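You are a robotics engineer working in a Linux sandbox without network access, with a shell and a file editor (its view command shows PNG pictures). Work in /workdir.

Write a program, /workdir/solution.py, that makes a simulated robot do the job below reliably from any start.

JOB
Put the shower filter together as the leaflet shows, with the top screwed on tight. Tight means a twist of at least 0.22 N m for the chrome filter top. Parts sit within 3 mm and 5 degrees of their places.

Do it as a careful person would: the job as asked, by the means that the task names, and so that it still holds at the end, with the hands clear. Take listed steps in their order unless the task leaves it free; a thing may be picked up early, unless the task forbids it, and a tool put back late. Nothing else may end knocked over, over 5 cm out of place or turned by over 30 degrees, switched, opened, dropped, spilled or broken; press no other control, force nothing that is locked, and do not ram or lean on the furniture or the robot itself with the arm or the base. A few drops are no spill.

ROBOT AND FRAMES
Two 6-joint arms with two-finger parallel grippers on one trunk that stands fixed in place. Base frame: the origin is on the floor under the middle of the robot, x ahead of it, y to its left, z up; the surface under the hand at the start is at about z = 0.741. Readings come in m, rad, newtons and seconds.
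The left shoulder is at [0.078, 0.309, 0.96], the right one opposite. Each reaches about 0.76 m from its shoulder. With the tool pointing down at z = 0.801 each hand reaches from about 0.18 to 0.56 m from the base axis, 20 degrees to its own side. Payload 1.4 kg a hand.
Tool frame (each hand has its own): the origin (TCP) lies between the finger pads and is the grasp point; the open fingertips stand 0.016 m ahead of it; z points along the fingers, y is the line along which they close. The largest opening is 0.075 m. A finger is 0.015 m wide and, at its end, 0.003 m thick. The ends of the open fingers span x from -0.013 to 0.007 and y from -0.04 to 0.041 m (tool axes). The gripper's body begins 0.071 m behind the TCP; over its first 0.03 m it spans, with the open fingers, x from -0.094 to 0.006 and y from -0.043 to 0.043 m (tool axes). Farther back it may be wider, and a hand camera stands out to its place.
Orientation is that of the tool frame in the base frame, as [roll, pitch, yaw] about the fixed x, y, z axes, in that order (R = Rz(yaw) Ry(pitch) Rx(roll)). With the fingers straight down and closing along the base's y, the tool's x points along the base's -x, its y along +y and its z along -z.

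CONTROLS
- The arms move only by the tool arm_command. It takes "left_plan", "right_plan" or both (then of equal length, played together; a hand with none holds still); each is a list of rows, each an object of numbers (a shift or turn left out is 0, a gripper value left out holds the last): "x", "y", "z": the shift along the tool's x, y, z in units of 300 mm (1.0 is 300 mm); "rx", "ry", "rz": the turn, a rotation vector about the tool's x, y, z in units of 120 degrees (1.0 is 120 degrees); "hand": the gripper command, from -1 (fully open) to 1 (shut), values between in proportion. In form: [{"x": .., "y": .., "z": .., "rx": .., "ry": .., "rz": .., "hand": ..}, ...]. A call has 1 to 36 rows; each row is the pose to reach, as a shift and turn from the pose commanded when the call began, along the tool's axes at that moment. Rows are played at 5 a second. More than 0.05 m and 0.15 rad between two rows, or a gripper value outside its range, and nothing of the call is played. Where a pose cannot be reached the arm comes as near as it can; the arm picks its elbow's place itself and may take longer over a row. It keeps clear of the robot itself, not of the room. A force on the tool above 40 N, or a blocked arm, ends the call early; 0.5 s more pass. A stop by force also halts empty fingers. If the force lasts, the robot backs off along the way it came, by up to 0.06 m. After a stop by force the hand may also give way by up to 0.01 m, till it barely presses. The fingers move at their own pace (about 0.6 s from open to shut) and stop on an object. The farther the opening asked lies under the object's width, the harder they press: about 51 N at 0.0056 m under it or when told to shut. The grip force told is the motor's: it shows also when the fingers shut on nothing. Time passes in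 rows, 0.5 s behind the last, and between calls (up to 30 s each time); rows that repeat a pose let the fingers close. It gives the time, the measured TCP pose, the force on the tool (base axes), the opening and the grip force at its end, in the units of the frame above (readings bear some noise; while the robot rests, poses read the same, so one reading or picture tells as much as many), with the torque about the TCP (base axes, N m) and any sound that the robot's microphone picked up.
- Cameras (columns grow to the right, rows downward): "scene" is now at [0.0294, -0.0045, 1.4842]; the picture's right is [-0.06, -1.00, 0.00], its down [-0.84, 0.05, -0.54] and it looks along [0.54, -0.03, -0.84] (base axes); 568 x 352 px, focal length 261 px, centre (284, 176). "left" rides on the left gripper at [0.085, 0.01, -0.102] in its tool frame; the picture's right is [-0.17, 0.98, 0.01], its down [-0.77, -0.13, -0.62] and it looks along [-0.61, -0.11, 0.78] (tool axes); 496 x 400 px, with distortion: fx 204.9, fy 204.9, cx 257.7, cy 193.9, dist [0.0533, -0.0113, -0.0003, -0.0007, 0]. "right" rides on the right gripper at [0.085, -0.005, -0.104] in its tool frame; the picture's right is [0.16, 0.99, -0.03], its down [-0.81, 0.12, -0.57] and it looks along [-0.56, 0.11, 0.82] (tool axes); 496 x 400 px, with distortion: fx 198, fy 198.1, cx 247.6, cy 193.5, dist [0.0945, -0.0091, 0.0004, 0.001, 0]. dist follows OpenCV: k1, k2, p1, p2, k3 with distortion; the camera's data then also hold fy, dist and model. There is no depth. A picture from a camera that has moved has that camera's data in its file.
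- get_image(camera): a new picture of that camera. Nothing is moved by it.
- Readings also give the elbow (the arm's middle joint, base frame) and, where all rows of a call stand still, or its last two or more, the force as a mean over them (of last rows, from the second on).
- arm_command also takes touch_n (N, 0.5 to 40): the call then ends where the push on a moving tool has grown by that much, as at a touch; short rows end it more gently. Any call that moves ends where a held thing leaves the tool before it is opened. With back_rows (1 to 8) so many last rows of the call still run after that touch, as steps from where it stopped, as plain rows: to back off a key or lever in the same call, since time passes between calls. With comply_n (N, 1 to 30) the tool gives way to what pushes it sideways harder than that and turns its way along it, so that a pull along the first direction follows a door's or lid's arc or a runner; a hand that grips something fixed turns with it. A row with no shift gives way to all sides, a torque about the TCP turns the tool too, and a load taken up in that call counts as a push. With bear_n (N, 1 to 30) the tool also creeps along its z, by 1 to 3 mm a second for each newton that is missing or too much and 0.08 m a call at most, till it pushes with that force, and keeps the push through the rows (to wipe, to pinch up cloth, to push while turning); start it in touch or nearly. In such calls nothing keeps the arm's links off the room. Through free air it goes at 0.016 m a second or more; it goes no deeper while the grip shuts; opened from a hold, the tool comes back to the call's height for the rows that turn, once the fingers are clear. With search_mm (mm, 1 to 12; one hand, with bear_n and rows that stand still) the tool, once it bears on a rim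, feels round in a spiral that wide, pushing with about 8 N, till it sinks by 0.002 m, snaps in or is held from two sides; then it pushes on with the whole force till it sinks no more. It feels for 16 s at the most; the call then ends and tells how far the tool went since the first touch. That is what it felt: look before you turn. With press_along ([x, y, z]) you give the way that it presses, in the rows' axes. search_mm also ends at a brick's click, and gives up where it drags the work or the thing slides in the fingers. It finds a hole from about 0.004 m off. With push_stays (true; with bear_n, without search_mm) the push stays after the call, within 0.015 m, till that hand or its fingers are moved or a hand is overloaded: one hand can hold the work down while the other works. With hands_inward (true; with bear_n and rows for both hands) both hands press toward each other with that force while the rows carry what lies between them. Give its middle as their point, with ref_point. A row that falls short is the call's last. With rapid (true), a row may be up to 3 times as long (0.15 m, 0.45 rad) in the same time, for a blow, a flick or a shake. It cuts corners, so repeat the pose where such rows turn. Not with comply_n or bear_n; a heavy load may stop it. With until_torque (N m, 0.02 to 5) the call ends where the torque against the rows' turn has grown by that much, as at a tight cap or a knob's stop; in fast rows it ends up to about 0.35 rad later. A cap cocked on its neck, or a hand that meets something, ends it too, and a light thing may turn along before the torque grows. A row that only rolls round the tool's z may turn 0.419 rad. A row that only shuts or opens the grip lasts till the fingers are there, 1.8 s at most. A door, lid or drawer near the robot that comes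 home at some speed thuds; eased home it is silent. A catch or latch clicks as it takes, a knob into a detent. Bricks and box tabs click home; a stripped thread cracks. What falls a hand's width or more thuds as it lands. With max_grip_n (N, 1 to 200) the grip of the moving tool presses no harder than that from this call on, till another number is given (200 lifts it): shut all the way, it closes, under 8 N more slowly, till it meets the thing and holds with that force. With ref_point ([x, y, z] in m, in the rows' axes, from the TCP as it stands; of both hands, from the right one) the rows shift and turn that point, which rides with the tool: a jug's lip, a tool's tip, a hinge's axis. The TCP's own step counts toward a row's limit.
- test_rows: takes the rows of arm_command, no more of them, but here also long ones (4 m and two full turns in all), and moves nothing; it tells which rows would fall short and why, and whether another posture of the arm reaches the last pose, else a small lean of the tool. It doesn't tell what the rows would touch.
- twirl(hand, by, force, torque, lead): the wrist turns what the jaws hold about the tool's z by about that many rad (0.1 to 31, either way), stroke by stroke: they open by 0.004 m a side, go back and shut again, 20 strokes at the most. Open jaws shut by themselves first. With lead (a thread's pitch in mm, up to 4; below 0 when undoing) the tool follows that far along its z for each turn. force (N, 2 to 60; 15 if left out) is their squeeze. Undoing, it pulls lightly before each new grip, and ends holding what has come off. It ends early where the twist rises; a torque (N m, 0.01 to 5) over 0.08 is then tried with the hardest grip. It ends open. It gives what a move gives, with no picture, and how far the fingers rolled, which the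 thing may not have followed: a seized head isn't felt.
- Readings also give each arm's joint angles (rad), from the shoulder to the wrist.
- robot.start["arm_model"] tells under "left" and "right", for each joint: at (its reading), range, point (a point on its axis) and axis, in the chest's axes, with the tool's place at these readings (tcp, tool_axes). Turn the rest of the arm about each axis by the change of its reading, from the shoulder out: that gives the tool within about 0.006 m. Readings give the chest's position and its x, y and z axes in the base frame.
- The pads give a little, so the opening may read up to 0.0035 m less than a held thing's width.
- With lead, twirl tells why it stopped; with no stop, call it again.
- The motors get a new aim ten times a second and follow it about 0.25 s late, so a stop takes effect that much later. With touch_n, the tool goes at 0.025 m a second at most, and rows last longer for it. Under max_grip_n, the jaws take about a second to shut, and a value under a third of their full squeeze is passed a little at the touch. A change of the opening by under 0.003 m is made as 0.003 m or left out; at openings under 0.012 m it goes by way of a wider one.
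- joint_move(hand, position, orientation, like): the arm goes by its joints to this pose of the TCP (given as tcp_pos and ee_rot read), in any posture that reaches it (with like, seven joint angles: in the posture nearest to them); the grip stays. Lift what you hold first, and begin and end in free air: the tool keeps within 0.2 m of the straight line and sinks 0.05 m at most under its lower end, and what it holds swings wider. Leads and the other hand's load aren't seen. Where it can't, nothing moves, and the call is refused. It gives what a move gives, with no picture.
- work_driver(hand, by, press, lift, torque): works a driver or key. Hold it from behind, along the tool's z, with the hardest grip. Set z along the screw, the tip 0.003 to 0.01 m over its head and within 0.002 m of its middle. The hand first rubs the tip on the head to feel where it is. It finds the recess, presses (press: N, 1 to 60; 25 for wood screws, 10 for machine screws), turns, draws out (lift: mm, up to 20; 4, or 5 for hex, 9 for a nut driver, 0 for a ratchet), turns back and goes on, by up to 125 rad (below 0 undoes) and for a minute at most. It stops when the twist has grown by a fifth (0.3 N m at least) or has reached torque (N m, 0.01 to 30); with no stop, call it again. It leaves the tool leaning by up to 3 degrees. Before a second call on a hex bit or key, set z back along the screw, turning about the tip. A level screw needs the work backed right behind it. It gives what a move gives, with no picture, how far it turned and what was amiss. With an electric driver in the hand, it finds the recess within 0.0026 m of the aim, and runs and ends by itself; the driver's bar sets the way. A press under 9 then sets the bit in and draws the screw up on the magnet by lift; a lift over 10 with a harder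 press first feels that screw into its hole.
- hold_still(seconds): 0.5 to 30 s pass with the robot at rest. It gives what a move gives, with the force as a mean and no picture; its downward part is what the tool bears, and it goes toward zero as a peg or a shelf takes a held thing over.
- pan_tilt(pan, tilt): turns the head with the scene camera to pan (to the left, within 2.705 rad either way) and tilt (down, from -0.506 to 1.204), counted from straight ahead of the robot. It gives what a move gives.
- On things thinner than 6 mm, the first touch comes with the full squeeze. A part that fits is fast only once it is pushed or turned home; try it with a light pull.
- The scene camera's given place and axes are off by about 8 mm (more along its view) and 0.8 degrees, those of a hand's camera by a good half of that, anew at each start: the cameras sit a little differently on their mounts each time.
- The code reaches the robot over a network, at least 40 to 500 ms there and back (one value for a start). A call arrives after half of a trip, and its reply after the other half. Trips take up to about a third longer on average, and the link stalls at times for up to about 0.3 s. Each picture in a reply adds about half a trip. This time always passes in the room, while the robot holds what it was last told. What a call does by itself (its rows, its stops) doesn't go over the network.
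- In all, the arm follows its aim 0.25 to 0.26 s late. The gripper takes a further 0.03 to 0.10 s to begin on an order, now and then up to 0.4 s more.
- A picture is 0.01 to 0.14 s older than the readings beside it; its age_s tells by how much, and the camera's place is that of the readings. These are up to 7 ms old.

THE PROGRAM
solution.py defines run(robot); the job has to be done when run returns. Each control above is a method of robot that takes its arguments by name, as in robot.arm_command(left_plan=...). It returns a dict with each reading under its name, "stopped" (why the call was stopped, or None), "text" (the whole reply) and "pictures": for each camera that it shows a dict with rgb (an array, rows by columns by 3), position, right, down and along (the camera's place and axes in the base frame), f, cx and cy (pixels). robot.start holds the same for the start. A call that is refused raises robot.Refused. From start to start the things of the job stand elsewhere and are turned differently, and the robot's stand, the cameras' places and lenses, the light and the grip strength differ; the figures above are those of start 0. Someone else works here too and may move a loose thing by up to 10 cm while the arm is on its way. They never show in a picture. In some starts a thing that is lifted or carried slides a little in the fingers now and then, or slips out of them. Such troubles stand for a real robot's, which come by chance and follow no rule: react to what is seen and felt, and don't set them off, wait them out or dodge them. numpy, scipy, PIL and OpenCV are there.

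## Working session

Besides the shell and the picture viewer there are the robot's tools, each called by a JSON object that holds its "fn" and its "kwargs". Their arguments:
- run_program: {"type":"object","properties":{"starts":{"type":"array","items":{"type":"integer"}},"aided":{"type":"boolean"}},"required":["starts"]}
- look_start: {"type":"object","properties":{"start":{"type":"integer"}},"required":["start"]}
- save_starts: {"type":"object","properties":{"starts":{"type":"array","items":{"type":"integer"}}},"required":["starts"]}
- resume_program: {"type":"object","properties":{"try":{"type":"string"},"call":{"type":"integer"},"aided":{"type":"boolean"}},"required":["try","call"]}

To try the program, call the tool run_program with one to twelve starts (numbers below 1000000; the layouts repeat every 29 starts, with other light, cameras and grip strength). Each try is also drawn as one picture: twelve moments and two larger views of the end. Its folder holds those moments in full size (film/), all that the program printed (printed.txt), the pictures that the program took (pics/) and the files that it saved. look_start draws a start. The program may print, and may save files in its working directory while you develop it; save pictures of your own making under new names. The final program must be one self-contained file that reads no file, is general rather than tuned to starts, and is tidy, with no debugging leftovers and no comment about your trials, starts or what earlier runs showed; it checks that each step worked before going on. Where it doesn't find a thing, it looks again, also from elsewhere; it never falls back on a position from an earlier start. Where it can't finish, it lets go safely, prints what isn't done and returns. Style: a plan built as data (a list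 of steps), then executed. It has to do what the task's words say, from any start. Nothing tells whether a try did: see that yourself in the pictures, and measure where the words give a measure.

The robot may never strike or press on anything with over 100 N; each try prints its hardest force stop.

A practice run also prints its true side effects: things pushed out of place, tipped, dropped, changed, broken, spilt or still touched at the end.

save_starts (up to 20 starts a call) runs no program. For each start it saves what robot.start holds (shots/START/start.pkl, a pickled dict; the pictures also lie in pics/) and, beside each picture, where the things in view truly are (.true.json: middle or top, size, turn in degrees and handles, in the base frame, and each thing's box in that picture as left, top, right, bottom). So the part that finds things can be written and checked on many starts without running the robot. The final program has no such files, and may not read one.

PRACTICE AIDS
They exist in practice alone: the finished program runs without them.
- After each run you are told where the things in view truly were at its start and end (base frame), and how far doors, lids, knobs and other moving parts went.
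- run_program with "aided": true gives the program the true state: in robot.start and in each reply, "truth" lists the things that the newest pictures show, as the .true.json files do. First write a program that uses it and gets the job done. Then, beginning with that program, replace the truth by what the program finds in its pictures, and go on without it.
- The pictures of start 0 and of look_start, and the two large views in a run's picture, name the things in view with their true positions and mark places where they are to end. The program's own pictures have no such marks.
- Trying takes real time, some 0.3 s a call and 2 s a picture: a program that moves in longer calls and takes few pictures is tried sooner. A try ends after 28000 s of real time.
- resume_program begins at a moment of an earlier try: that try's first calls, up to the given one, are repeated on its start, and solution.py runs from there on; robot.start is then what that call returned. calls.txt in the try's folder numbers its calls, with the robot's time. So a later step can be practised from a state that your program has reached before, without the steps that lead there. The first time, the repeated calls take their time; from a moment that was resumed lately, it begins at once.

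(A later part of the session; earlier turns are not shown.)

```bash
cd /workdir && cat src/g_job.py src/h_run.py
```

```text
# ---------------------------------------------------------------- the job

# Where the left hand looks from (the right one mirrors it): x, y, z, heading, lean.
LOOKOUTS = [(0.39, 0.20, 0.97, -0.15, 0.05), (0.42, 0.08, 0.94, 0.45, 0.15),
            (0.44, 0.31, 0.94, -0.70, 0.10), (0.35, 0.14, 0.93, -0.30, 0.35)]
FAR_LOOKOUTS = [(0.30, 0.08, 0.97, -0.7, 0.0), (0.33, 0.36, 0.97, 0.2, 0.0), (0.50, 0.15, 0.93, -0.3, 0.3)]
WORK_SPOTS = [(0.325, 0), (0.31, 0), (0.31, 0.03), (0.31, -0.03), (0.29, 0)]
SPARE_SPOTS = [(0.31, 0.1), (0.31, -0.1)]
CLEARANCE = 0.026     # over things on the way, most of which a rising arm lags by
FINGER_ROOM = 0.016   # how much wider than a part the fingers open
LEAN = 0.35           # keeps the rod clear of the palm
STROKE = 1.6          # rad either way
PRESS = 20            # N on the top, so that the foot doesn't turn along on the table
TILT = 0.72           # of the filter between the two hands
SNUG, TIGHT = 0.2, 0.5  # N m as read, of which up to 0.15 is the wrist's own friction


class Job:
    def __init__(self, robot):
        self.robot = robot
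        self.left, self.right = self.arms = Arm(robot, "left"), Arm(robot, "right")
        self.busy = self.left  # the arm that may be over the table
        self.world = World(self.arms)
        self.panels = {2: "washer", 6: "shell", 7: "top"}
        self.levels = {}  # of the parts that are on the foot, mm over its base

    # getting about

    def other(self, arm):
        return self.right if arm is self.left else self.left

    def travel(self, arm, place, axes):
        """Go to a pose, over whatever is on the way, with the other arm out of the way."""
        self.park(self.other(arm))
        self.busy = arm
        self.cross(arm, place, axes)

    def park(self, arm):
        if length(arm.pose()[0] - arm.rest_pose()[0]) > 0.06:
            self.cross(arm, *arm.rest_pose())

    def cross(self, arm, place, axes):
        hull, (origin, facing) = arm.hull(arm.opening), arm.pose()
        if arm.load:
            rim = self.world.size(self.world.parts[arm.load.name].shape.radius) * circle(8)
            hull = np.vstack([hull, arm.load.base + rim @ arm.load.axes.T])
        twist = turn_vector(facing.T @ axes)
        shares = np.linspace(0, 1, 2 + int(max(length(place - origin) / 0.024, length(twist) / 0.13)))
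        way = [(origin + (place - origin) * share, facing @ turn(twist * share)) for share in shares]
        height = CLEARANCE + max(at[2] - self.world.headroom(at + hull @ tool.T) for at, tool in way)
        way = [(np.r_[at[:2], max(at[2], height)], tool) for at, tool in way] + [(place, axes)]
        arm.follow([arm.posture(*pose)[0] for pose in way])
        arm.trim = np.array([0, 0, -4 * MM])

    def search(self, names, lookouts, thorough=False):
        """Look for parts from one place after another, until they are found or, if thorough, from all."""
        arms = sorted(self.arms, key=lambda arm: arm is not self.busy)
        for arm, (x, y, z, heading, lean) in itertools.product(arms, lookouts):
            missing = [name for name in names if name not in self.world.spots]
            if missing or thorough:
                self.travel(arm, np.array([x, arm.side * y, z]), tool_axes(arm.side * heading, lean))
                self.world.look(arm, missing)

    def spot(self, name):
        self.search([name], LOOKOUTS[:3])
        self.search([name], FAR_LOOKOUTS)
        if name not in self.world.spots:
            raise Setback(f"the {name} is nowhere to be seen")
        return self.world.spots[name]

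    def watch(self, arm, name):
        """Look at a part that should be before the hand; it is a setback if it has gone from there."""
        before = self.world.spots[name].base
        seen, picture = self.world.look(arm, [name])
        if name not in seen:
            del self.world.spots[name]
        if name not in seen or length(self.world.spots[name].base - before) > 0.015:
            raise Setback(f"the {name} is no longer where it was")
        return picture

    # handling one part

    def holder(self, name):
        return next((arm for arm in self.arms if arm.load and arm.load.name == name), None)

    def opening_for(self, name):
        return min(self.world.size(PARTS[name].width) + FINGER_ROOM, WIDE) if name != "foot" else 0.05

    def grip_place(self, name, base, axes):
        corner = 6 * MM * abs(axes[2, 0])  # a leaning fingertip's corner is this much lower than its middle
        return base + (PARTS[name].fingertips * MM + corner) * UP - axes @ FINGERTIPS

    def choose_grip(self, name):
        """The arm and tool axes that reach a part with room around the hand."""
        base, choices = self.spot(name).base, []
        for arm, swing, lean in itertools.product(self.arms, np.arange(-1.2, 1.3, 0.2), (LEAN, 0.5, 0.65)):
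            axes = tool_axes(arm.heading(base) + swing, lean)
            place = self.grip_place(name, base, axes)
            room = self.world.room(place + arm.hull(self.opening_for(name)) @ axes.T, but=name)
            cost = max(0, 12 - room / MM) + 2 * abs(swing) + 8 * lean + 10 * length(base - arm.pivots[0])
            choices.append((cost, arm, place, axes))
        for _, arm, place, axes in sorted(choices, key=lambda choice: choice[0]):
            beyond = 0.012 * unit(place - arm.pivots[0])
            if all(arm.posture(place + beyond + height * UP, axes)[1] for height in (0, 0.05)):
                return arm, axes
        raise Setback(f"the {name} is out of reach")

    def close_in(self, arm, place, axes):
        """Bring the open fingers around something, the last of the way in a step of its own."""
        away = arm.pose()[0] - place
        if length(away) > 10 * MM:
            arm.reach(place + 6 * MM * unit(away), axes)
        if length(away) > 2 * MM and length(arm.reach(place, axes, within=1.2 * MM, tries=3)) > 6 * MM:
            raise Setback(f"something is in the way of the {arm.hand} fingers")

    def grip(self, arm, width, squeeze):
        """Shut the fingers on something of this nominal width."""
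        arm.shut(squeeze)
        if not -6 * MM < arm.opening - self.world.size(width) < 3 * MM:
            raise Setback(f"the {arm.hand} fingers didn't get the hold they should")

    def take(self, arm, name, base):
        """Shut the fingers on a part that stands between them, which brings it to their middle."""
        self.grip(arm, PARTS[name].width, PARTS[name].squeeze)
        arm.load = Load(name, arm.opening, base, UPRIGHT, *arm.pose())
        arm.load.base[1] = JAW_MIDDLE[1]
        return arm.load

    def pick(self, name):
        arm, axes = self.choose_grip(name)
        part, spots = self.world.parts[name], self.world.spots
        over = (self.world.size(part.shape.height) - part.fingertips * MM) * UP
        back = 0.03 * unit(axes[:, 2] * [1, 1, 0])
        self.travel(arm, self.grip_place(name, spots[name].base, axes) + over + 0.035 * UP - back, axes)
        self.watch(arm, name)
        arm.reach(self.grip_place(name, spots[name].base, axes) + over + 0.008 * UP, axes, 3 * MM, tries=2)
        self.watch(arm, name)
        arm.open(self.opening_for(name))
        self.close_in(arm, self.grip_place(name, spots[name].base, axes), axes)
        self.watch(arm, name)
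        load = self.take(arm, name, spots[name].base)
        del spots[name]
        if name == "washer":  # the rubber gives, which would make it seem farther off than it is
            picture, base = arm.photograph(), load.pose(*arm.pose())[0]
            match = picture.search(part, self.world.scale, [base], 3 * MM, 4 * MM)
            load.squash = np.clip(length(base - picture.eye) / length(match.base - picture.eye), 0.95, 1)
        arm.rise(0.02)
        self.world.look(arm)
        return arm

    def upright_at(self, arm, base):
        """The tool's pose that has its load upright with its base there."""
        axes = tool_axes(arm.heading(base), LEAN)
        axes = turn(levelling(axes @ arm.load.axes[:, 2])) @ axes
        return base - axes @ arm.load.base, axes

    def let_go(self, arm):
        arm.relax()
        arm.open()

    def stand(self, arm, places=WORK_SPOTS):
        """Stand the load on the first of some places that is free, and see that it stays."""
        name = arm.load.name
        bases = [np.array([x, y, self.world.table]) for x, y in places]
        base = max(bases, key=lambda base: min(self.world.room(base[None], but=name), 0.06))
        self.travel(arm, *self.upright_at(arm, base + 0.025 * UP))
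        self.world.look(arm)
        arm.reach(*self.upright_at(arm, base + 0.01 * UP))
        arm.move(*self.upright_at(arm, base - 0.004 * UP), pace=0.003)
        self.let_go(arm)
        self.world.new_spot(name, base)
        self.inspect(name)

    def inspect(self, name):
        """Look at a part from its side."""
        base, arm = self.spot(name).base, self.busy
        heading = np.clip(arm.heading(base) - 0.25 * arm.side, -1.3, 1.3)
        self.travel(arm, base + turn(heading * UP) @ [-0.065, 0, 0.095], tool_axes(heading, 0.5))
        return self.watch(arm, name)

    # building the stack

    def on_rod(self, level):
        return self.spot("foot").base + self.world.size(level) * UP

    def seat(self, name):
        """The level at which a part comes to rest."""
        below = [level + PARTS[other].shape.height for other, level in self.levels.items() if other != name]
        if name == "top":
            return TOP_LOOSE
        return min(below) if name == "shell" else max(below, default=CUP_FLOOR)

    def note_level(self, name, level):
        """From now on the foot is known by its outline with this part on it, or with no level, without it."""
        self.levels = {other: at for other, at in {**self.levels, name: level}.items() if at is not None}
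        shape = PARTS["foot"].shape
        for other, at in self.levels.items():
            shape = shape.carrying(PARTS[other].shape, at)
        self.world.parts["foot"] = replace(PARTS["foot"], shape=shape, crispness=0.4)

    def level_seen(self, name, expected):
        """The level at which a part shows on the rod, or None."""
        self.note_level(name, expected)
        try:
            self.world.new_spot("foot", self.on_rod(0))
            picture, rises = self.inspect("foot"), np.arange(-8, ROD_TIP + 1 - expected, 0.5)
        finally:
            self.note_level(name, None)
        merits = picture.merit(PARTS[name], self.on_rod(expected), UPRIGHT, self.world.scale,
                               self.world.size(rises)[:, None] * UP)
        if merits.max() > 0.3:
            self.note_level(name, expected + rises[merits.argmax()])
        return self.levels.get(name)

    def gap_seen(self, viewer, picture, arm, level):
        """The way from a load's base to a level of the rod, true across this picture's line of sight."""
        load, scale, near = arm.load, self.world.scale, np.diag(np.repeat([MM, 0.01], 3))
        foot = picture.fit(self.world.parts["foot"], self.on_rod(0), UPRIGHT, scale, near)
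        goal = foot.base + self.world.size(level) * foot.axes[:, 2] if foot.merit > 0.55 else self.on_rod(level)
        base, axes = load.pose(*arm.pose())
        if viewer is not arm:
            centres = base + np.arange(-6, 7, 2)[:, None] * MM * UP
            match = picture.search(PARTS[load.name].colourless(), scale * load.squash, centres, 7 * MM, 0, [axes])
            base = match.base if match.merit > 0.25 else base
        return goal - base, base - picture.eye

    def gap(self, arm, level):
        """The same from both hands' cameras, which see the rod from two sides."""
        other = self.other(arm)
        own, own_ray = self.gap_seen(arm, self.world.look(arm)[1], arm, level)
        gap, ray = self.gap_seen(other, self.watch(other, "foot"), arm, level)
        across = np.cross(UP, own_ray)
        return gap + ray * ((own - gap) @ across) / (ray @ across)

    def shifted(self, arm, shift):
        return self.upright_at(arm, arm.load.pose(*arm.pose())[0] + shift)

    def align(self, arm, level):
        """Hold the load upright over the rod; gives the gap that is left."""
        gap = self.gap(arm, level)
        for attempt in range(7):
            place, axes = self.shifted(arm, gap)
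            arm.swoop(place, axes)
            arm.trim = arm.trim + 0.8 * (place - arm.pose()[0])
            gap = self.gap(arm, level)
            if length(gap[:2]) < (0.6 + 0.1 * attempt) * MM and abs(gap[2]) < 3.5 * MM:
                break
        return gap

    def thread(self, arm):
        """Start the load onto the rod, or the shell over the cartridges; tells whether it slides freely."""
        name, other = arm.load.name, self.other(arm)
        mouth = self.seat("cartridge") if name == "shell" else ROD_TIP
        self.travel(arm, *self.upright_at(arm, self.on_rod(ROD_TIP + 20)))
        heading = other.heading(self.on_rod(0))
        self.cross(other, self.on_rod(0) + turn(heading * UP) @ [-0.16, 0, 0.14], tool_axes(heading, 0.35))
        for _ in range(4):
            arm.sink(8 * MM - self.align(arm, mouth + 5)[2] + self.world.size(5), pace=0.004)
            self.world.new_spot("foot", self.on_rod(0))
            gap = self.gap(arm, mouth)
            free = gap[2] > 3.5 * MM
            if length(gap[:2]) < 3.5 * MM and (free or name == "washer"):  # rubber that catches drops when let go
                return free
            arm.rise(0.02)
            self.world.new_spot("foot", self.on_rod(0))
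        raise Setback(f"the {name} won't go on")

    def lower(self, arm):
        """Take the load down as far as it slides, the cup lets the fingers and the rod lets the palm."""
        (place, tool), axes = arm.pose(), self.shifted(arm, 0)[1]
        depth = min(arm.load.pose(place, tool)[0][2] - self.on_rod(self.seat(arm.load.name))[2],
                    (place + finger_outlines(arm.opening)[0] @ tool.T)[:, 2].min() - self.on_rod(CUP_RIM + 2)[2],
                    place[2] + 0.062 - self.on_rod(ROD_TIP)[2])
        for down in np.linspace(0, depth, 2 + int(abs(depth) / 0.012))[1:]:
            if arm.reach(place - down * UP, axes, pace=0.005)[2] < -5 * MM:
                break

    # screwing

    def take_top(self):
        """Grip the top by its rim from straight above, with the wrist wound back."""
        arm = self.right
        axes = tool_axes(arm.heading(self.on_rod(0)), 0, -STROKE)

        def place():
            return self.grip_place("top", self.on_rod(self.levels["top"]), axes)

        if length(place() - arm.pose()[0]) > 0.012:
            self.travel(arm, place() + 0.06 * UP, axes)
            self.watch(arm, "foot")
            arm.reach(place() + 0.02 * UP, axes, tries=2)
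        self.watch(arm, "foot")
        self.close_in(arm, place(), axes)
        self.grip(arm, PARTS["top"].width, 200)

    def stroke(self):
        """Press on the top and turn it as far as the wrist goes; tells whether it still ran freely."""
        arm = self.right
        self.take_top()
        arm.follow([arm.bearing(arm.joints, PRESS)], pace=0.008, rest=0)
        free = arm.roll(2 * STROKE, rest=2) < SNUG
        self.let_go(arm)
        self.note_level("top", max(self.levels["top"] - 1, TOP_HOME))
        self.world.new_spot("foot", self.on_rod(0))
        arm.roll(-STROKE - arm.joints[5])
        return free

    def hold_cup(self):
        """With the left hand, grip the cup of the filter that the right hand holds out."""
        arm, axes = self.left, tool_axes(-np.pi / 2, np.pi / 2 - TILT)
        base, stance = self.right.load.pose(*self.right.pose())
        for gap in (0.07, 0.05):
            arm.reach(base + self.world.size(19) * stance[:, 2] - gap * axes[:, 2], axes, 3 * MM, tries=2)
            match = arm.photograph().search(self.world.parts["foot"], self.world.scale, [base], 0.015, 0.012, [stance])
            if match.merit < 0.45:
                raise Setback("the left hand doesn't see the filter")
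            base, stance = match.base, match.axes
        self.close_in(arm, base + self.world.size(19) * stance[:, 2] - 3 * MM * axes[:, 2], axes)
        self.grip(arm, 60, 200)

    def leave_cup(self):
        self.let_go(self.left)
        place, axes = self.left.pose()
        self.left.move(place - 0.07 * axes[:, 2], axes)

    def wrench(self):
        """Turn the top against the other hand; tells whether it got tight within the wrist's range."""
        arm, twist = self.right, 0
        while twist < TIGHT and arm.joints[5] + arm.lag()[5] < arm.limits[1, 5] - 0.2:
            twist = arm.roll(0.1 if twist < SNUG else 0.04, rest=1)
        arm.roll(-arm.lag()[5])
        return twist >= TIGHT

    def check_top(self):
        level = self.level_seen("top", self.levels["top"])
        self.note_level("top", level or TOP_LOOSE)
        if self.levels["top"] > TOP_HOME + 2.6:
            raise Setback("the top isn't all the way down")

    # the steps of the plan

    def prepare(self):
        for arm in self.arms:
            arm.reset()
            arm.open()
            arm.photograph()

    def read_leaflet(self):
        for pan, tilt in ((0, 0.85), (0.3, 0.7), (-0.3, 0.7), (0.1, 0.55), (-0.1, 1.0)):
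            self.robot.pan_tilt(pan=pan, tilt=tilt)
            order = cartridge_order(Picture(self.robot.get_image(camera="scene")["pictures"]["scene"]))
            if order:
                self.panels.update(zip((3, 4, 5), order))
                return
        raise Setback("the leaflet can't be read")

    def survey(self):
        self.search(PARTS, LOOKOUTS, thorough=True)
        for name in PARTS:
            self.spot(name)

    def place_foot(self):
        self.stand(self.holder("foot") or self.pick("foot"))

    def add(self, panel):
        name = self.panels[panel]
        seat, lost = self.seat(name), not self.holder(name) and name not in self.world.spots
        if not lost or self.level_seen(name, seat) is None:
            arm = self.holder(name) or self.pick(name)
            if self.thread(arm):
                self.lower(arm)
            self.let_go(arm)
        level = self.level_seen(name, seat)
        if level is None or level > seat + 5:
            raise Setback(f"the {name} isn't in its place")
        self.note_level(name, seat)

    def run_down(self):
        for _ in range(8):
            if not self.stroke():
                break
        self.check_top()

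    def tighten(self):
        arm = self.right
        if not arm.load:
            self.take_top()
            arm.load = Load("foot", arm.opening, self.world.spots.pop("foot").base, UPRIGHT, *arm.pose())
            arm.rise(0.02)
        cup = np.r_[WORK_SPOTS[0], self.world.table + 0.052]
        axes = tool_axes(np.pi / 2, TILT, -0.7)
        arm.move(cup + self.world.size(19) * axes[:, 2] - axes @ arm.load.base + 0.01 * UP, axes)
        self.world.look(arm)
        beside = tool_axes(-np.pi / 2, np.pi / 2 - TILT)
        self.cross(self.left, cup - 0.1 * beside[:, 2], beside)
        for _ in range(8):
            self.hold_cup()
            wound = arm.joints[5]
            tight = self.wrench()
            self.leave_cup()
            if tight:
                return
            arm.roll(wound - arm.joints[5])
        raise Setback("the top doesn't get tight")

    def set_down(self):
        self.park(self.left)
        if self.right.load:
            self.right.roll(-self.right.joints[5])
            self.stand(self.right)
        self.check_top()

    def withdraw(self):
        for arm in self.arms:
            if arm.load:
                self.stand(arm, SPARE_SPOTS[::arm.side])
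            self.park(arm)

    def recover(self):
        """After a setback, let go of whatever isn't being carried."""
        if length(self.left.pose()[0] - self.right.pose()[0]) < 0.13:
            self.leave_cup()
        self.busy.relax()
        if not self.busy.load:
            self.busy.open()


# ---------------------------------------------------------------- the plan

PLAN = [
    ("get the arms ready", Job.prepare),
    ("read the leaflet", Job.read_leaflet),
    ("find the parts", Job.survey),
    ("stand the foot where both hands reach it", Job.place_foot),
    ("put in the washer", Job.add, 2),
    ("put on the first cartridge", Job.add, 3),
    ("put on the second cartridge", Job.add, 4),
    ("put on the third cartridge", Job.add, 5),
    ("put on the shell", Job.add, 6),
    ("put on the top", Job.add, 7),
    ("run the top down its thread", Job.run_down),
    ("tighten the top", Job.tighten),
    ("stand the filter on the table", Job.set_down),
    ("take the hands away", Job.withdraw),
]
TRIES = 5


def carry_out(job, what, action, *details):
    for attempt in range(TRIES):
        try:
            if attempt:
                job.recover()
            action(job, *details)
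            return True
        except (Setback, job.robot.Refused) as trouble:
            print(f"{what}: {trouble}")
    return False


def run(robot):
    job = Job(robot)
    for index, step in enumerate(PLAN):
        if not carry_out(job, *step):
            carry_out(job, "let go", Job.recover)
            carry_out(job, *PLAN[-1])
            print("Not done:", "; ".join(what for what, *_ in PLAN[index:]))
            return
    print("The filter is together and its top is tight.")
```

```bash
cd /workdir && cat src/c_picture.py src/f_world.py src/d_leaflet.py
```

```text
# ---------------------------------------------------------------- pictures

def sample(image, pixels):
    flat = pixels.reshape(-1, pixels.shape[-2], 2).astype(np.float32)
    values = cv2.remap(image, flat, None, cv2.INTER_LINEAR, borderMode=cv2.BORDER_CONSTANT)
    return values.reshape(pixels.shape[:-1] + image.shape[2:])


@dataclass
class Match:
    """A shape's pose as fitted to a picture."""
    base: np.ndarray
    axes: np.ndarray
    spread: np.ndarray  # covariance of the shift of its base and of its turn
    support: float      # share of the outline in view that lies on edges
    shown: float        # share of the outline that is in view
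    merit: float


class Picture:
    def __init__(self, data):
        self.image = cv2.GaussianBlur(np.asarray(data["rgb"], np.float32), (0, 0), 0.6)
        self.focal = np.array([data["f"], data.get("fy", data["f"])])
        self.centre = np.array([data["cx"], data["cy"]]) - 0.5
        self.lens = np.array(data.get("dist", np.zeros(5)), float)
        self.eye = np.array(data["position"], float)
        self.axes = frame([data["right"], data["down"], data["along"]])
        self.white = np.percentile(self.image, 97, axis=(0, 1))
        self.clear = np.pad(np.ones(np.array(self.image.shape[:2]) - 6, np.float32), 3)
        gx, gy = (cv2.Sobel(self.image, cv2.CV_32F, *order) / 8 for order in ((1, 0), (0, 1)))
        xx, yy, xy = (gx * gx).mean(2), (gy * gy).mean(2), (gx * gy).mean(2)
        level = xx + yy + 25 + 0.5 * cv2.GaussianBlur(xx + yy, (0, 0), 2)
        self.edges = np.dstack([xx - yy, 2 * xy]) / level[..., None]

    def project(self, points):
        local = (points - self.eye) @ self.axes
        x, y = (np.clip(local[..., k] / np.maximum(local[..., 2], MM), -1.6, 1.6) for k in (0, 1))
        k1, k2, p1, p2, k3 = self.lens
        r = x * x + y * y
        gain = 1 + r * (k1 + r * (k2 + r * k3)) + 2 * (p1 * y + p2 * x)
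        return np.stack([x * gain + p2 * r, y * gain + p1 * r], -1) * self.focal + self.centre

    def shows(self, point):
        return length(point - self.eye) < 0.55 and (abs(self.project(point) - self.centre) < self.centre + 15).all()

    def normals(self, points, tangents):
        pixels = self.project(points)
        return pixels, unit(self.project(points + 0.1 * MM * tangents) - pixels)[:, ::-1] * [1, -1]

    def hide(self, points):
        """Leave out of all searches what the hull of these points covers."""
        hull = cv2.convexHull(self.project(points).round().astype(np.int32))
        cv2.fillConvexPoly(self.clear, hull, 0)
        cv2.polylines(self.clear, [hull], True, 0, 4)

    def likeness(self, part, base, axes, scale, shifts):
        """How well the colours suit the part at each of the shifts, from 0 to 1."""
        if part.mark and (self.eye - base) @ axes[:, 2] > (part.mark[1] + 25) * MM:
            radius, height, colour = part.mark
            pixels = self.project(base + (radius * circle(10) + height * UP) @ axes.T * scale * MM + shifts[:, None])
            seen = sample(self.image, pixels) / self.white
            light = (seen.mean(-1, keepdims=True) / np.mean(colour)).clip(0.5, 1.3)
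            wrong = np.log((seen / light + 0.25) / np.add(colour, 0.25))
            good = np.exp(-(wrong.std(-1) / 0.26) ** 6 - (wrong.mean(-1) / 0.36) ** 6)
        elif part.tint:
            wall = Shape([], [np.mean(part.shape.walls, 0)], [])
            points, tangents = wall.outline(base, axes, scale, self.eye, gap=5)
            pixels, across = self.project(points + shifts[:, None]), 3.2 * self.normals(points, tangents)[1]
            step = np.log((sample(self.image, pixels + across) + 10) / (sample(self.image, pixels - across) + 10))
            good = (1.3 * np.exp(-((step @ [-1, 0.6, 0.4] - part.tint) / 0.125) ** 6)).clip(0, 1)
        else:
            return np.ones(len(shifts))
        clear = sample(self.clear, pixels)
        return (good * clear).sum(1) / np.maximum(clear.sum(1), 0.4 * clear.shape[1])

    def merit(self, part, base, axes, scale, shifts=np.zeros((1, 3))):
        """About 1 where the part is, far less elsewhere."""
        pose = base, axes, scale, shifts
        return self.scores(part.shape, *pose) / part.crispness * self.likeness(part, *pose)

    def scores(self, shape, base, axes, scale, shifts):
        """How well the outline lies along edges at each of the shifts."""
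        points, tangents = shape.outline(base, axes, scale, self.eye, gap=4)
        _, n = self.normals(points, tangents)
        pixels = self.project(points + shifts[:, None])
        edges, clear = sample(self.edges, pixels), sample(self.clear, pixels)
        along = edges[..., 0] * (n[:, 0] ** 2 - n[:, 1] ** 2) + edges[..., 1] * 2 * n[:, 0] * n[:, 1]
        return (along * clear).sum(1) / np.maximum(clear.sum(1), 0.7 * len(points))

    def nearest_edges(self, pixels, normals, reach, shade=None):
        """Offset along each normal to the nearest edge, and its weight; shade picks one kind of edge."""
        ticks = np.arange(-np.ceil(2 * reach) - 1, np.ceil(2 * reach) + 1.01, 0.5)
        line = pixels[:, None] + ticks[:, None] * normals[:, None]
        sideways = (normals[:, ::-1] * [1, -1])[:, None]
        profile = sum(sample(self.image, line + k * sideways) for k in (-1, 0, 1)) / 3
        step = profile[:, 2:] - profile[:, :-2]
        size = np.sqrt((step * step).mean(-1)) if shade is None else np.maximum(step @ shade, 0)
        before, here, after = size[:, :-2], size[:, 1:-1], size[:, 2:]
        ticks = ticks[2:-2]
        offset = ticks + 0.25 * (after - before) / np.maximum(2 * here - before - after, 1e-6)
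        merit = ((here >= before) & (here > after)) * np.sqrt(here) * np.exp(-0.5 * (ticks / reach) ** 2)
        best = np.arange(len(pixels)), merit.argmax(1)
        found = merit[best] > 0
        return np.where(found, offset[best], 0), found * here[best] ** 2 / (here[best] ** 2 + 25)

    def fit_points(self, points, tangents, pivot, doubt, reaches, shade=None):
        """The shift and turn about the pivot that lay these points onto edges; the rows of doubt are likely ones."""
        move, firmness = np.zeros(6), np.linalg.inv(doubt.T @ doubt)
        for reach in reaches:
            rotation = turn(move[3:])
            arms = (points - pivot) @ rotation.T
            moved = pivot + move[:3] + arms
            pixels, normals = self.normals(moved, tangents @ rotation.T)
            shown = sample(self.clear, pixels) > 0.9
            offset, weight = self.nearest_edges(pixels, normals, reach, shade)
            weight *= shown
            slope = np.stack([((self.project(moved + 1e-4 * e) - pixels) * normals).sum(1) / 1e-4 for e in UPRIGHT], 1)
            slope = np.c_[slope, np.cross(arms, slope)]
            miss = offset
            for tolerance in (1, 0.6, 0.4, 0.3):
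                weighted = slope.T * weight / (1 + (miss / (tolerance * reach)) ** 2)
                spread = np.linalg.inv(weighted @ slope + firmness)
                change = spread @ (weighted @ offset - firmness @ move)
                miss = offset - slope @ change
            move += change
        return move, spread, weight[abs(miss) < 0.9].sum() / max(shown.sum(), 1), shown.mean()

    def fit(self, part, base, axes, scale, doubt):
        """Fit a part whose outline lies within a few pixels of where this pose has it."""
        for reaches in ((2.5, 1.5), (1.2, 1)):
            points, tangents = part.shape.outline(base, axes, scale, self.eye)
            move, spread, support, shown = self.fit_points(points, tangents, base, doubt, reaches)
            base, axes = base + move[:3], turn(move[3:]) @ axes
        return Match(base, axes, spread, support, shown, self.merit(part, base, axes, scale)[0])

    def best_fit(self, part, scale, leads, doubt=np.diag(np.repeat([0.015, 0.07], 3))):
        """The best that can be made of some leads: (merit, base, axes)."""
        leads = sorted(leads, key=lambda lead: -lead[0])[:4]
        return max((self.fit(part, base, axes, scale, doubt) for _, base, axes in leads), key=lambda m: m.merit)

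    def search(self, part, scale, centres, radius, depth, stances=(UPRIGHT,)):
        """The best match with its base within a radius beside, and a depth over or under, one of the centres."""
        leads = []
        for centre, axes in itertools.product(centres, stances):
            ray = centre - self.eye
            shifts = patch(radius, 1.6 * length(ray) / self.focal[0])
            layers = round(depth / max(abs(ray[2]), 0.08) / 0.04)
            bases = [centre + ray * 0.04 * layer for layer in range(-layers, layers + 1)]
            merits = np.array([self.merit(part, base, axes, scale, shifts) for base in bases])
            layer, shift = np.unravel_index(merits.argmax(), merits.shape)
            leads.append((merits.max(), bases[layer] + shifts[shift], axes))
        return self.best_fit(part, scale, leads)


# ---------------------------------------------------------------- what is where

TILE = 0.05
TILES = np.array([(x, y, 0) for x in np.arange(0.26, 0.69, TILE) for y in np.arange(-0.5, 0.51, TILE)])
TRAY_FLOOR, TRAY_RIM = 6.2 * MM, 13.1 * MM
JOINT_PLAY = 0.003  # rad, anew in each picture
KEPT = [0, 1, 2, 3, 4]  # a round part's turn about its own axis tells nothing


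@dataclass(eq=False)
class Spot:
    """Where a part stands until something moves it."""
    base: np.ndarray
    level: float  # its likely height over the table
    doubt: float  # of that height


class Sighting:
    """A match, kept in the camera's axes."""

    def __init__(self, spot, part, match, picture, scale):
        self.spot, self.trust = spot, 1.0
        ray = (match.base - picture.eye) @ picture.axes
        self.ray, self.axis = ray / scale, match.axes[:, 2] @ picture.axes
        pixel = length(ray) / picture.focal[0]
        stretch = ray * (0.004 + (0.6 if part.tint else 0.2) * pixel / (part.shape.radius * MM))
        both = block_diag(picture.axes, picture.axes)
        self.noise = both.T @ match.spread @ both + block_diag(
            np.outer(stretch, stretch) + (0.4 * pixel) ** 2 * UPRIGHT, 0.015 ** 2 * UPRIGHT)


class World:
    """The parts' places and size, the table's height and the arms' flaws, all fitted to the pictures so far."""

    def __init__(self, arms):
        self.arms, self.parts = arms, dict(PARTS)
        self.scale, self.table = 1.02, NOMINAL_TABLE
        self.spots, self.views = {}, []

    def size(self, nominal):
        return nominal * self.scale * MM

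    def new_spot(self, name, base):
        """The foot stands on the table. The others start in trays, but once moved may be anywhere."""
        moved = name != "foot" and any(name in sightings for _, _, sightings in self.views)
        level = {"foot": 0, "washer": TRAY_RIM}.get(name, TRAY_FLOOR)
        self.spots[name] = Spot(base, TRAY_FLOOR, 6 * MM) if moved else Spot(base, level, 0.5 * MM)
        return self.spots[name]

    def obstacles(self, but=None):
        """The standing parts as upright cylinders: the middle of the upper face, and the radius."""
        shapes = [(spot.base, self.parts[name].shape) for name, spot in self.spots.items() if name != but]
        return [(base + self.size(shape.height) * UP, self.size(shape.radius)) for base, shape in shapes]

    def room(self, points, but):
        """The least distance of these points from the parts."""
        return min((np.maximum(length((points - top)[:, :2]) - radius, points[:, 2] - top[2]).min()
                    for top, radius in self.obstacles(but)), default=1)

    def headroom(self, points):
        """How far these points could sink before one of them comes near a part or a tray."""
        floor = np.full(len(points), self.table + TRAY_RIM)
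        for top, radius in self.obstacles():
            floor = np.maximum(floor, top[2] * (length((points - top)[:, :2]) < radius + 0.018))
        return (points[:, 2] - floor).min()

    def look(self, arm, wanted=()):
        """Take a picture and learn from it. Gives the names of the parts in it, and the picture.

        Wanted parts that aren't where they were are sought all over the table.
        """
        picture, sightings = arm.photograph(), {}
        for other in self.arms:
            if other is not arm and picture.shows(other.pose()[0]):
                other.hide_in(picture)
        if arm.load:
            self.check_load(arm, picture)
        clear = picture.clear.copy()
        earlier = sum(view[0] is arm for view in self.views)
        slack = max(0.032 / (1 + earlier), 0.008)
        for name, part in self.parts.items():
            spot, match = self.spots.get(name), None
            if spot and picture.shows(spot.base):
                shaded = part.mark and length(spot.base - arm.pose()[0]) < 0.07
                match = picture.search(part.colourless() if shaded else part, self.scale, [spot.base], 1.5 * slack, slack)
                match = match if match.merit > (0.45 if shaded else 0.55) else None
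            tiles = [tile for tile in TILES + (self.table + TRAY_FLOOR) * UP if picture.shows(tile)]
            if not match and name in wanted and tiles:
                match = picture.search(part, self.scale, tiles, TILE / 2, slack)
                match = match if match.merit > 0.75 else None
                spot = match and self.new_spot(name, match.base)
            if match:
                self.spots[name] = spot
                picture.hide(part.shape.outline(match.base, match.axes, self.scale, picture.eye)[0])
                if not sightings:
                    self.views.append((arm, arm.joints, sightings))
                sightings[name] = Sighting(spot, part, match, picture, self.scale)
                if earlier < 2:
                    self.adjust(picture)
        if sightings:
            self.adjust(picture)
        picture.clear = clear
        return set(sightings), picture

    def check_load(self, arm, picture):
        """Measure how the load sits in the fingers: it can slide along the pads and swing between them."""
        load, (place, tool), clear = arm.load, arm.pose(), picture.clear.copy()
        part, scale = self.parts[load.name].colourless(), self.scale * load.squash
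        if not part.shape.solids and "foot" in self.spots:  # the stack would show through it
            picture.hide(self.parts["foot"].shape.outline(self.spots["foot"].base, UPRIGHT, scale, picture.eye)[0])
        pivot, (base, axes) = place - 5 * MM * tool[:, 0], load.pose(place, tool)
        doubt = block_diag(0.15 * MM * tool.T, tool.T * [[0.002], [0.01], [0.002]])
        doubt[4, :3] = np.cross(doubt[4, 3:], base - pivot)
        match = picture.best_fit(part, scale, [(1, base, axes)], doubt)
        if match.merit < 0.88 * load.merit:
            shifts, leads = patch(14 * MM, MM, tool[:, 0], tool[:, 2]), []
            for angle in np.arange(-0.8, 0.81, 0.05):
                swing = turn(angle * tool[:, 1])
                swung = pivot + swing @ (base - pivot)
                merits = picture.merit(part, swung, swing @ axes, scale, shifts) - 10 * length(shifts) - 0.2 * abs(angle)
                leads.append((merits.max(), swung + shifts[merits.argmax()], swing @ axes))
            moved = picture.best_fit(part, scale, leads, doubt)
            match = moved if moved.merit > 1.15 * match.merit else match
        load.merit = max(match.merit, 0.95 * load.merit)
        if match.merit > 0.45:
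            load.note(match.base, match.axes, place, tool)
        picture.clear = clear
        if part.shape.solids:
            picture.hide(part.shape.outline(*load.pose(place, tool), scale, picture.eye)[0])

    def equations(self, arm, joints, sightings, columns):
        """For one picture: what its sightings miss by, how that changes with the unknowns, and their noise."""
        place, axes, hinges, pivots = arm.true_chain(joints)
        eye, facing = arm.camera(place, axes)
        both, levers = block_diag(facing, facing)[KEPT], arm.sag_levers(joints)[:, None]
        misses, slopes, noises = [], np.zeros((len(sightings), 5, columns[None].stop)), []
        for slope, sighting in zip(slopes, sightings.values()):
            ray = facing @ sighting.ray
            base = eye + self.scale * ray
            by_joint = np.c_[np.cross(hinges, base - pivots), hinges]
            by_mount = np.block([[axes.T, 0 * axes], [np.cross(axes.T, base - place), axes.T]])
            slope[:, columns[arm]] = np.vstack([by_joint, np.eye(3, 6), levers * by_joint[1:5], by_mount]).T[KEPT]
            slope[:3, columns[sighting.spot]] = -UPRIGHT
            slope[:3, columns[None].start] = ray
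            misses.append(np.r_[sighting.spot.base - base, levelling(facing @ sighting.axis)][KEPT])
            noises.append(both @ sighting.noise @ both.T / sighting.trust)
        return np.concatenate(misses), np.vstack(slopes), noises

    def adjust(self, picture):
        """Refit everything by robust least squares, and put the latest picture's camera in its place."""
        spots = list(dict.fromkeys(s.spot for _, _, sightings in self.views for s in sightings.values()))
        ends = np.cumsum([0] + [len(FLAW_GUESS)] * len(self.arms) + [3] * len(spots) + [2])
        columns = {key: slice(a, b) for key, a, b in zip([*self.arms, *spots, None], ends, ends[1:])}
        unknown = np.eye(ends[-1])
        for arm in self.arms:
            arm.play = np.zeros(6)
        for _ in range(3):
            priors = [(unknown[-2], 1.02 - self.scale, 0.05), (unknown[-1], NOMINAL_TABLE - self.table, 0.006)]
            for arm in self.arms:
                priors += zip(unknown[columns[arm]], FLAW_GUESS - arm.flaws, FLAW_DOUBT)
            for spot in spots:
                miss = self.table + spot.level - spot.base[2]
                priors.append((unknown[columns[spot]][2] - unknown[-1], miss, spot.doubt))
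            slope, miss, doubt = map(np.array, zip(*priors))
            normal, pull, pictures = slope.T / doubt ** 2 @ slope, slope.T / doubt ** 2 @ miss, []
            for arm, joints, sightings in self.views:
                miss, slope, noises = self.equations(arm, joints, sightings, columns)
                by_play = slope[:, columns[arm]][:, OFFSETS] * JOINT_PLAY
                weight = np.linalg.inv(block_diag(*noises) + by_play @ by_play.T)
                normal, pull = normal + slope.T @ weight @ slope, pull + slope.T @ weight @ miss
                pictures.append((sightings, miss, slope, noises, weight))
            change = np.linalg.solve(normal, pull)
            for sightings, miss, slope, noises, weight in pictures:
                strain = weight @ (miss - slope @ change)
                for sighting, noise, own in zip(sightings.values(), noises, strain.reshape(-1, 5)):
                    sighting.trust = 1 / (1 + (own @ noise @ own / sighting.trust / 15) ** 2)
            for each in self.arms:
                each.flaws = each.flaws + change[columns[each]]
            for spot in spots:
                spot.base = spot.base + change[columns[spot]]
            self.scale, self.table = self.scale + change[-2], self.table + change[-1]
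        arm.play = JOINT_PLAY * by_play.T @ strain
        picture.eye, picture.axes = arm.camera(*arm.pose())


# ---------------------------------------------------------------- the leaflet

# Places on the card, in mm right and up from the washer drawn in panel 2, and inks as shares of the paper's white.
CARD_PAPER = [(178, 88), (38, -144), (138, -144), (-44, 26), (34, 20), (122, 10), (202, 14)]
CARD_MARKS = [((-9, -3), "washer"), ((9, -3), "washer"), ((26, 59), "washer"), ((214, -130), "carbon")]
CARD_PANELS = [[(79, 5), (104, 59)], [(156, 16), (182, 59)], [(235, 19), (260, 59)]]
CARD_INKS = {"washer": (0.2, 0.32, 0.65), "mineral": (0.8, 0.4, 0.2), "cotton": (0.92, 0.92, 0.9),
             "carbon": (0.15, 0.15, 0.15), "paper": (1, 1, 1)}
CARD_LEAN, CARD_WASHER_HEIGHT = 0.52, 0.167


def cartridge_order(picture):
    """The cartridges of panels 3 to 5, or None where the card can't be read in this picture."""
    around = cv2.medianBlur(np.uint8(picture.image), 21)
    red, green, blue = np.moveaxis((picture.image + 10) / (around + 10.0), -1, 0)
    _, _, stats, blobs = cv2.connectedComponentsWithStats(np.uint8((blue > 1.5 * red) & (blue > 1.2 * green)))
    places = np.array(CARD_PAPER + [place for place, _ in CARD_MARKS] + sum(CARD_PANELS, [])) * MM
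    places = np.c_[np.zeros(len(places)), -places[:, 0], places[:, 1]]
    stances = np.array([places @ (turn(yaw * UP) @ turn([0, CARD_LEAN, 0])).T * size + nudge
                        for yaw in np.arange(-0.6, 0.6, 0.025) for size in np.arange(0.88, 1.13, 0.015)
                        for nudge in patch(3 * MM, 3 * MM, UPRIGHT[1], UP)])
    misfit = dict.fromkeys(itertools.permutations(CARTRIDGES), np.inf)
    for blob in blobs[1:][stats[1:, cv2.CC_STAT_AREA] >= 10]:
        ray = picture.axes @ np.r_[(blob - picture.centre) / picture.focal, 1]
        washer = picture.eye + ray * (NOMINAL_TABLE + CARD_WASHER_HEIGHT - picture.eye[2]) / min(ray[2], -0.05)
        colours = sample(picture.image, picture.project(washer + stances))
        colours /= np.median(colours[:, :len(CARD_PAPER)], axis=1, keepdims=True) + 1
        for order in misfit:
            inks = ["paper"] * len(CARD_PAPER) + [ink for _, ink in CARD_MARKS] + list(np.repeat(order, 2))
            wrong = length(colours - [CARD_INKS[ink] for ink in inks]).clip(0, 0.7) ** 2
            misfit[order] = min(misfit[order], wrong.sum(1).min())
    best, second = sorted(misfit, key=misfit.get)[:2]
    return best if misfit[best] < 0.7 and misfit[second] > misfit[best] + 0.6 else None
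```

```bash
cd /workdir && cat dev/dbg.py dev/build.sh dev/resume.py dev/rep.sh dev/tp.py; ls dev runs | head -150
```

```text
# ================= development only
import time;T0=time.time();LOG=[];TR=open('trace.txt','w');S={}
np.set_printoptions(precision=1, suppress=True, linewidth=200)
def tr(*a): print(' '.join(' '.join(map(str,(S['spy'].n,)+a)).replace('[ ','[').split()).replace('[ ','[').replace(' ]',']'),file=TR,flush=True)
class Spy:
    def __init__(s,robot): s.r=robot;s.last=robot.start;s.T={};s.fresh=set();s.note(robot.start);s.n=0
    def note(s,r):
        if 'truth' in r: s.fresh=set()
        for t in r.get('truth',[]):
            for k in ('foot','washer','mineral','cotton','carbon','shell','top','leaflet','blue cartridge tray','green filter tray'):
                if k in t['name']:
                    o=s.T.get(k);s.T[k]=t;s.fresh.add(k);j=S.get('job')
                    if o and j and k in j.world.spots and any(j.world.spots[k] is x.spot for v in j.world.views for x in v[2].values()) and not(k in j.levels) and (length(np.subtract(o['centre'],t['centre']))>0.008 or abs(o['tilt']-t['tilt'])>8): tr('  MOVED',k,o['centre'],t['centre'],'t',t['tilt'])
    def __getattr__(s,n):
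        a=getattr(s.r,n)
        if n in('start','Refused'): return a
        def f(**k):
            s.n+=1;r=a(**k)
            if n=='get_image':
                s.note(r);d=dict(r['pictures'][k['camera']]);d['rgb']=cv2.imencode('.png',np.asarray(d['rgb']))[1]
                LOG.append(dict(n=s.n,cam=k['camera'],data=d,T=dict(s.T),seen=set(s.fresh),read={k:v for k,v in s.last.items() if k not in('pictures','text','truth','arm_model')}))
            elif 'clock' in r:
                s.last=r
                for l in r['text'].split('\n'):
                    if not l.startswith(('left_','right_','clock','chest','head','left joints','right joints')): tr('  >',l[:220])
            return r
        return f
def wrap(cls,name,after=None,before=None):
    old=getattr(cls,name)
    def new(self,*a,**k):
        if before: before(self,*a,**k)
        r=old(self,*a,**k)
        if after: after(self,r,*a,**k)
        return r
    setattr(cls,name,new)
def pname(part):
    c=[k for k,v in PARTS.items() if v.shape is part.shape]
    return c[0] if c else 'stack'
def on_fit(p,m,part,scale,leads,*a):
    LOG[-1].setdefault('fits',[]).append(dict(name=pname(part),px=p.project(part.shape.outline(m.base,m.axes,scale,p.eye)[0]),merit=m.merit,support=m.support,shown=m.shown,base=m.base,axes=m.axes,eye=p.eye,cam=p.axes,scale=scale,white=p.white))
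wrap(Picture,'best_fit',on_fit)
def fits(only=None): return ' '.join('%s%d'%(f['name'][:3],f['merit']*100) for f in LOG[-1].get('fits',[]) if not only or f['name'] in only)
def rel(w,arm):
    T=S['spy'].T;o=''
    if arm.load:
        b,ax=arm.load.pose(*arm.pose());n=arm.load.name;o=' L%s op%.1f'%(arm.load.base*1000,arm.opening*1000)+(' q%.3f'%arm.load.squash if n=='washer' else '')+' t%.1f'%np.degrees(length(levelling(ax[:,2])))
        if n in T: o+='/T%s'%T[n]['tilt']
        if 'foot' in w.spots:
            e=b-w.spots['foot'].base
            if length(e[:2])<0.03:
                o+=' est %s'%(e*1000)
                if {n,'foot'}<=S['spy'].fresh: o+=' true %s ft%s'%(np.r_[np.subtract(T[n]['centre'],T['foot']['centre'])[:2],T[n]['centre'][2]-T[n]['size'][2]/2-T['foot']['foot_top_z'][0]]*1000,T['foot']['tilt'])
    return o
def on_look(w,r,arm,wanted=()): S.get('quiet') or tr('   look',arm.hand[0],fits(list(wanted)+['stack']*('foot' in wanted)+([arm.load.name,'stack'] if arm.load else [])),'s%.3f'%w.scale,rel(w,arm))
wrap(World,'look',on_look)
wrap(Arm,'reach',lambda a,r,*x,**k:tr('   reach',r*1000,a.trim*1000))
wrap(Arm,'shut',lambda a,r,*x:tr('   shut %.1f'%(a.opening*1000),S['spy'].last[a.hand+'_finger_force']))
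wrap(Arm,'roll',lambda a,r,*x,**k:tr('   q6 %.2f lag %.0f tq %.2f'%(a.joints[5],a.lag()[5]*1000,r),S['spy'].last[a.hand+'_wrist_force'],'%.1f'%(a.opening*1000)))
wrap(Arm,'rise',lambda a,r,h:tr('   rise',(a.pose()[0]-S['p0'])*1000),lambda a,h:S.update(p0=a.pose()[0]))
for _n in ('pick','stand','align','lower','inspect','stroke','hold_cup','wrench','recover'): wrap(Job,_n,before=lambda j,*a,_n=_n:tr(' ',_n,*[x for x in a if isinstance(x,str)]))
wrap(Job,'thread',lambda j,r,arm:tr('  threaded',r))
wrap(Job,'gap',lambda j,r,arm,level:(S.update(quiet=0),tr('   gap',' '.join('%s%d'%(f['name'][:3],f['merit']*100) for l in LOG[-2:] for f in l.get('fits',[]) if f['name'] in(arm.load.name,'foot','stack')),'see',(j.world.size(level)*UP-r)*1000,rel(j.world,arm))),lambda *a:S.update(quiet=1))
def tsay(*names):
    T=S['spy'].T
    return ' '.join('%s%s t%s y%s'%(n[:3],np.r_[np.subtract(T[n]['centre'],T['foot']['centre'] if n!='foot' else 0)[:2],T[n]['foot_top_z'][0]-(T['foot']['foot_top_z'][0] if n!='foot' else 0)]*1000,T[n]['tilt'],T[n]['yaw']) for n in names if n in T and 'foot' in T)
wrap(Job,'level_seen',lambda j,r,name,e:tr('  level',name,r,'seat',j.seat(name),tsay(name,'foot')))
wrap(Job,'stroke',lambda j,r:tr('  stroked',r,tsay('top','foot')))
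LAGS=[]
def on_send(a,r,poses,*x,**k):
    q=a.joints;Q=[]
    for p in poses[::-1]: q=a.solve(*p,q,free=True)[0];Q.append(q)
    LAGS.append((S['spy'].n,a.hand,np.array(Q[::-1]),a.joints,a.levers(a.joints),a.load and a.load.name))
wrap(Arm,'send',on_send)
_carry=carry_out
def save(job):
    import pickle,copy
    rb=job.robot;job.robot=job.left.robot=job.right.robot=None
    def plain(o,memo={}):
        if isinstance(o,(Job,Arm,World,Spot,Sighting,Load,Part,Shape)):
            if id(o) not in ids: ids[id(o)]=None;ids[id(o)]=(type(o).__name__,plain(vars(o)))
            return ('@',id(o))
        if isinstance(o,dict): return {k:plain(v) for k,v in o.items()}
        if isinstance(o,(list,tuple)): return type(o)(plain(v) for v in o)
        return o
    ids={};root=plain(job);S.setdefault('states',{})[S['spy'].n]=pickle.dumps((root,ids));job.robot=job.left.robot=job.right.robot=rb
def carry_out(job,what,*a):
    tr('STEP',what,'clock %.0f'%S['spy'].last['clock'],'real %.0f'%(time.time()-T0));S['job']=job;save(job);return _carry(job,what,*a)
_init=Setback.__init__
Setback.__init__=lambda s,*a:(_init(s,*a),S.update(quiet=0),tr('  SETBACK',*a,tsay(*[n for n in PARTS if n in a[0]])))[0]
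_run=run
def resumed(robot):
    import pickle,base64,zlib
    root,ids=pickle.loads(zlib.decompress(base64.b64decode(STATE)));made={}
    def build(o):
        if isinstance(o,tuple) and len(o)==2 and isinstance(o[0],str) and o[0]=='@':
            if o[1] not in made:
                c,d=ids[o[1]];made[o[1]]=x=object.__new__(globals()[c]);vars(x).update(build(d))
            return made[o[1]]
        if isinstance(o,dict): return {k:build(v) for k,v in o.items()}
        if isinstance(o,(list,tuple)): return type(o)(build(v) for v in o)
        return o
    job=S['job']=build(root);job.robot=job.left.robot=job.right.robot=robot;robot.n=FROM;exec(PATCH)
    for step in PLAN[FIRST:LAST]:
        if not carry_out(job,*step): print('not done');return
def run(robot):
    import pickle,time
    S['spy']=robot=Spy(robot);t=time.time()
    try: (resumed if 'STATE' in globals() else _run)(robot)
    finally:
        tr('END',tsay(*PARTS),'scale %.3f'%S['job'].world.scale,'true %.3f'%(robot.T['foot']['size'][2]/.104) if 'foot' in robot.T else '','real %.0f cpu %.0f'%(time.time()-t,time.process_time()))
        pickle.dump((LOG,{k:v for k,v in robot.start.items() if k!='pictures'}),open('log.pkl','wb'));pickle.dump(S['states'],open('states.pkl','wb'));pickle.dump(LAGS,open('lags.pkl','wb'));TR.close()
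cd /workdir; cat src/[a-h]_*.py > dev/core.py; cat dev/core.py dev/dbg.py > solution.py; python3 -m py_compile solution.py
# resume.py RUN CALL FIRST [LAST] [PATCH]
import sys,pickle,zlib,base64,os
os.system('sh dev/build.sh');a=sys.argv+['99',''][len(sys.argv)-4:]
s=pickle.load(open(f"runs/{a[1].replace('_','_start')}/states.pkl",'rb'))[int(a[2])]
open('solution.py','a').write(f"STATE={base64.b64encode(zlib.compress(s))!r}\nFROM={a[2]};FIRST={a[3]};LAST={a[4]};PATCH={a[5]!r}\n")
# rep.sh RUN : short report
for d in runs/$1_start*; do echo == $d; grep -E "MOVED|SETB|END|threaded False|  >" $d/trace.txt | sed -E 's/ y-?[0-9.]+//g; s/\. / /g; s/\.\]/]/g' | cut -c1-210 | head -${2:-14}; done
# tp.py run first last : measured and commanded TCP
exec(open('dev/core.py').read());exec(open('dev/off.py').read());np.set_printoptions(precision=1)
r='runs/'+sys.argv[1].replace('_','_start');rb=Fake(pickle.load(open('runs/028_start8/log.pkl','rb'))[1]);A={h:Arm(rb,h) for h in('left','right')}
for n,h,Q,q,lev,ld in pickle.load(open(r+'/lags.pkl','rb')):
    if int(sys.argv[2])<=n<=int(sys.argv[3]):
        a=A[h];p,R=a.chain(q)[:2];c,Rc=a.chain(Q[-1])[:2];print(n,h[0],len(Q),'at',p*1000,'cmd',(c-p)*1000,'z',R[:2,2]*57.3,'lag',((Q[-1]-q)*1000).round().astype(int),'q6 %.2f'%q[5])
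dev:
ba.py
ba2.py
ba3.py
base.py
build.sh
cand.pkl
core.py
dbg.py
dims.py
e1.py
e2.py
e3.py
fing.py
fing2.py
fing3.py
free_006_start1.pkl
free_006_start6.pkl
lay.py
layplot.py
leaf.py
log.py
look.py
model6.py
mont.py
off.py
p1.py
p2.py
p2lib.py
p3.py
p4.py
p5.py
p6.py
p7.py
p8.py
rep.sh
resume.py
rz.py
s1.py
show.py
sizes.py
sub.py
survey.py
t.py
tg.py
tlag.py
tleaf.py
tm.py
tp.py
ts1.py
ts2.py
ts3.py
ts4.py
tsh.py
tshell.py
tt.py
tw.py
vis0.py

runs:
002_start1
004_start6
005_start6
006_start1
006_start6
007_start6
008_start6
009_start6
010_start6
011_start6
012_start6
013_start6
014_start6
015_start6
016_start6
017_start6
018_start6
019_start6
020_start6
021_start0
021_start1
021_start10
021_start11
021_start2
021_start3
021_start4
021_start5
021_start6
021_start7
021_start8
021_start9
022_start6
023_start6
023_start7
024_start6
024_start7
025_start6
025_start7
026_start0
026_start1
026_start3
026_start4
027_start0
027_start1
027_start3
027_start4
028_start2
028_start5
028_start8
028_start9
```

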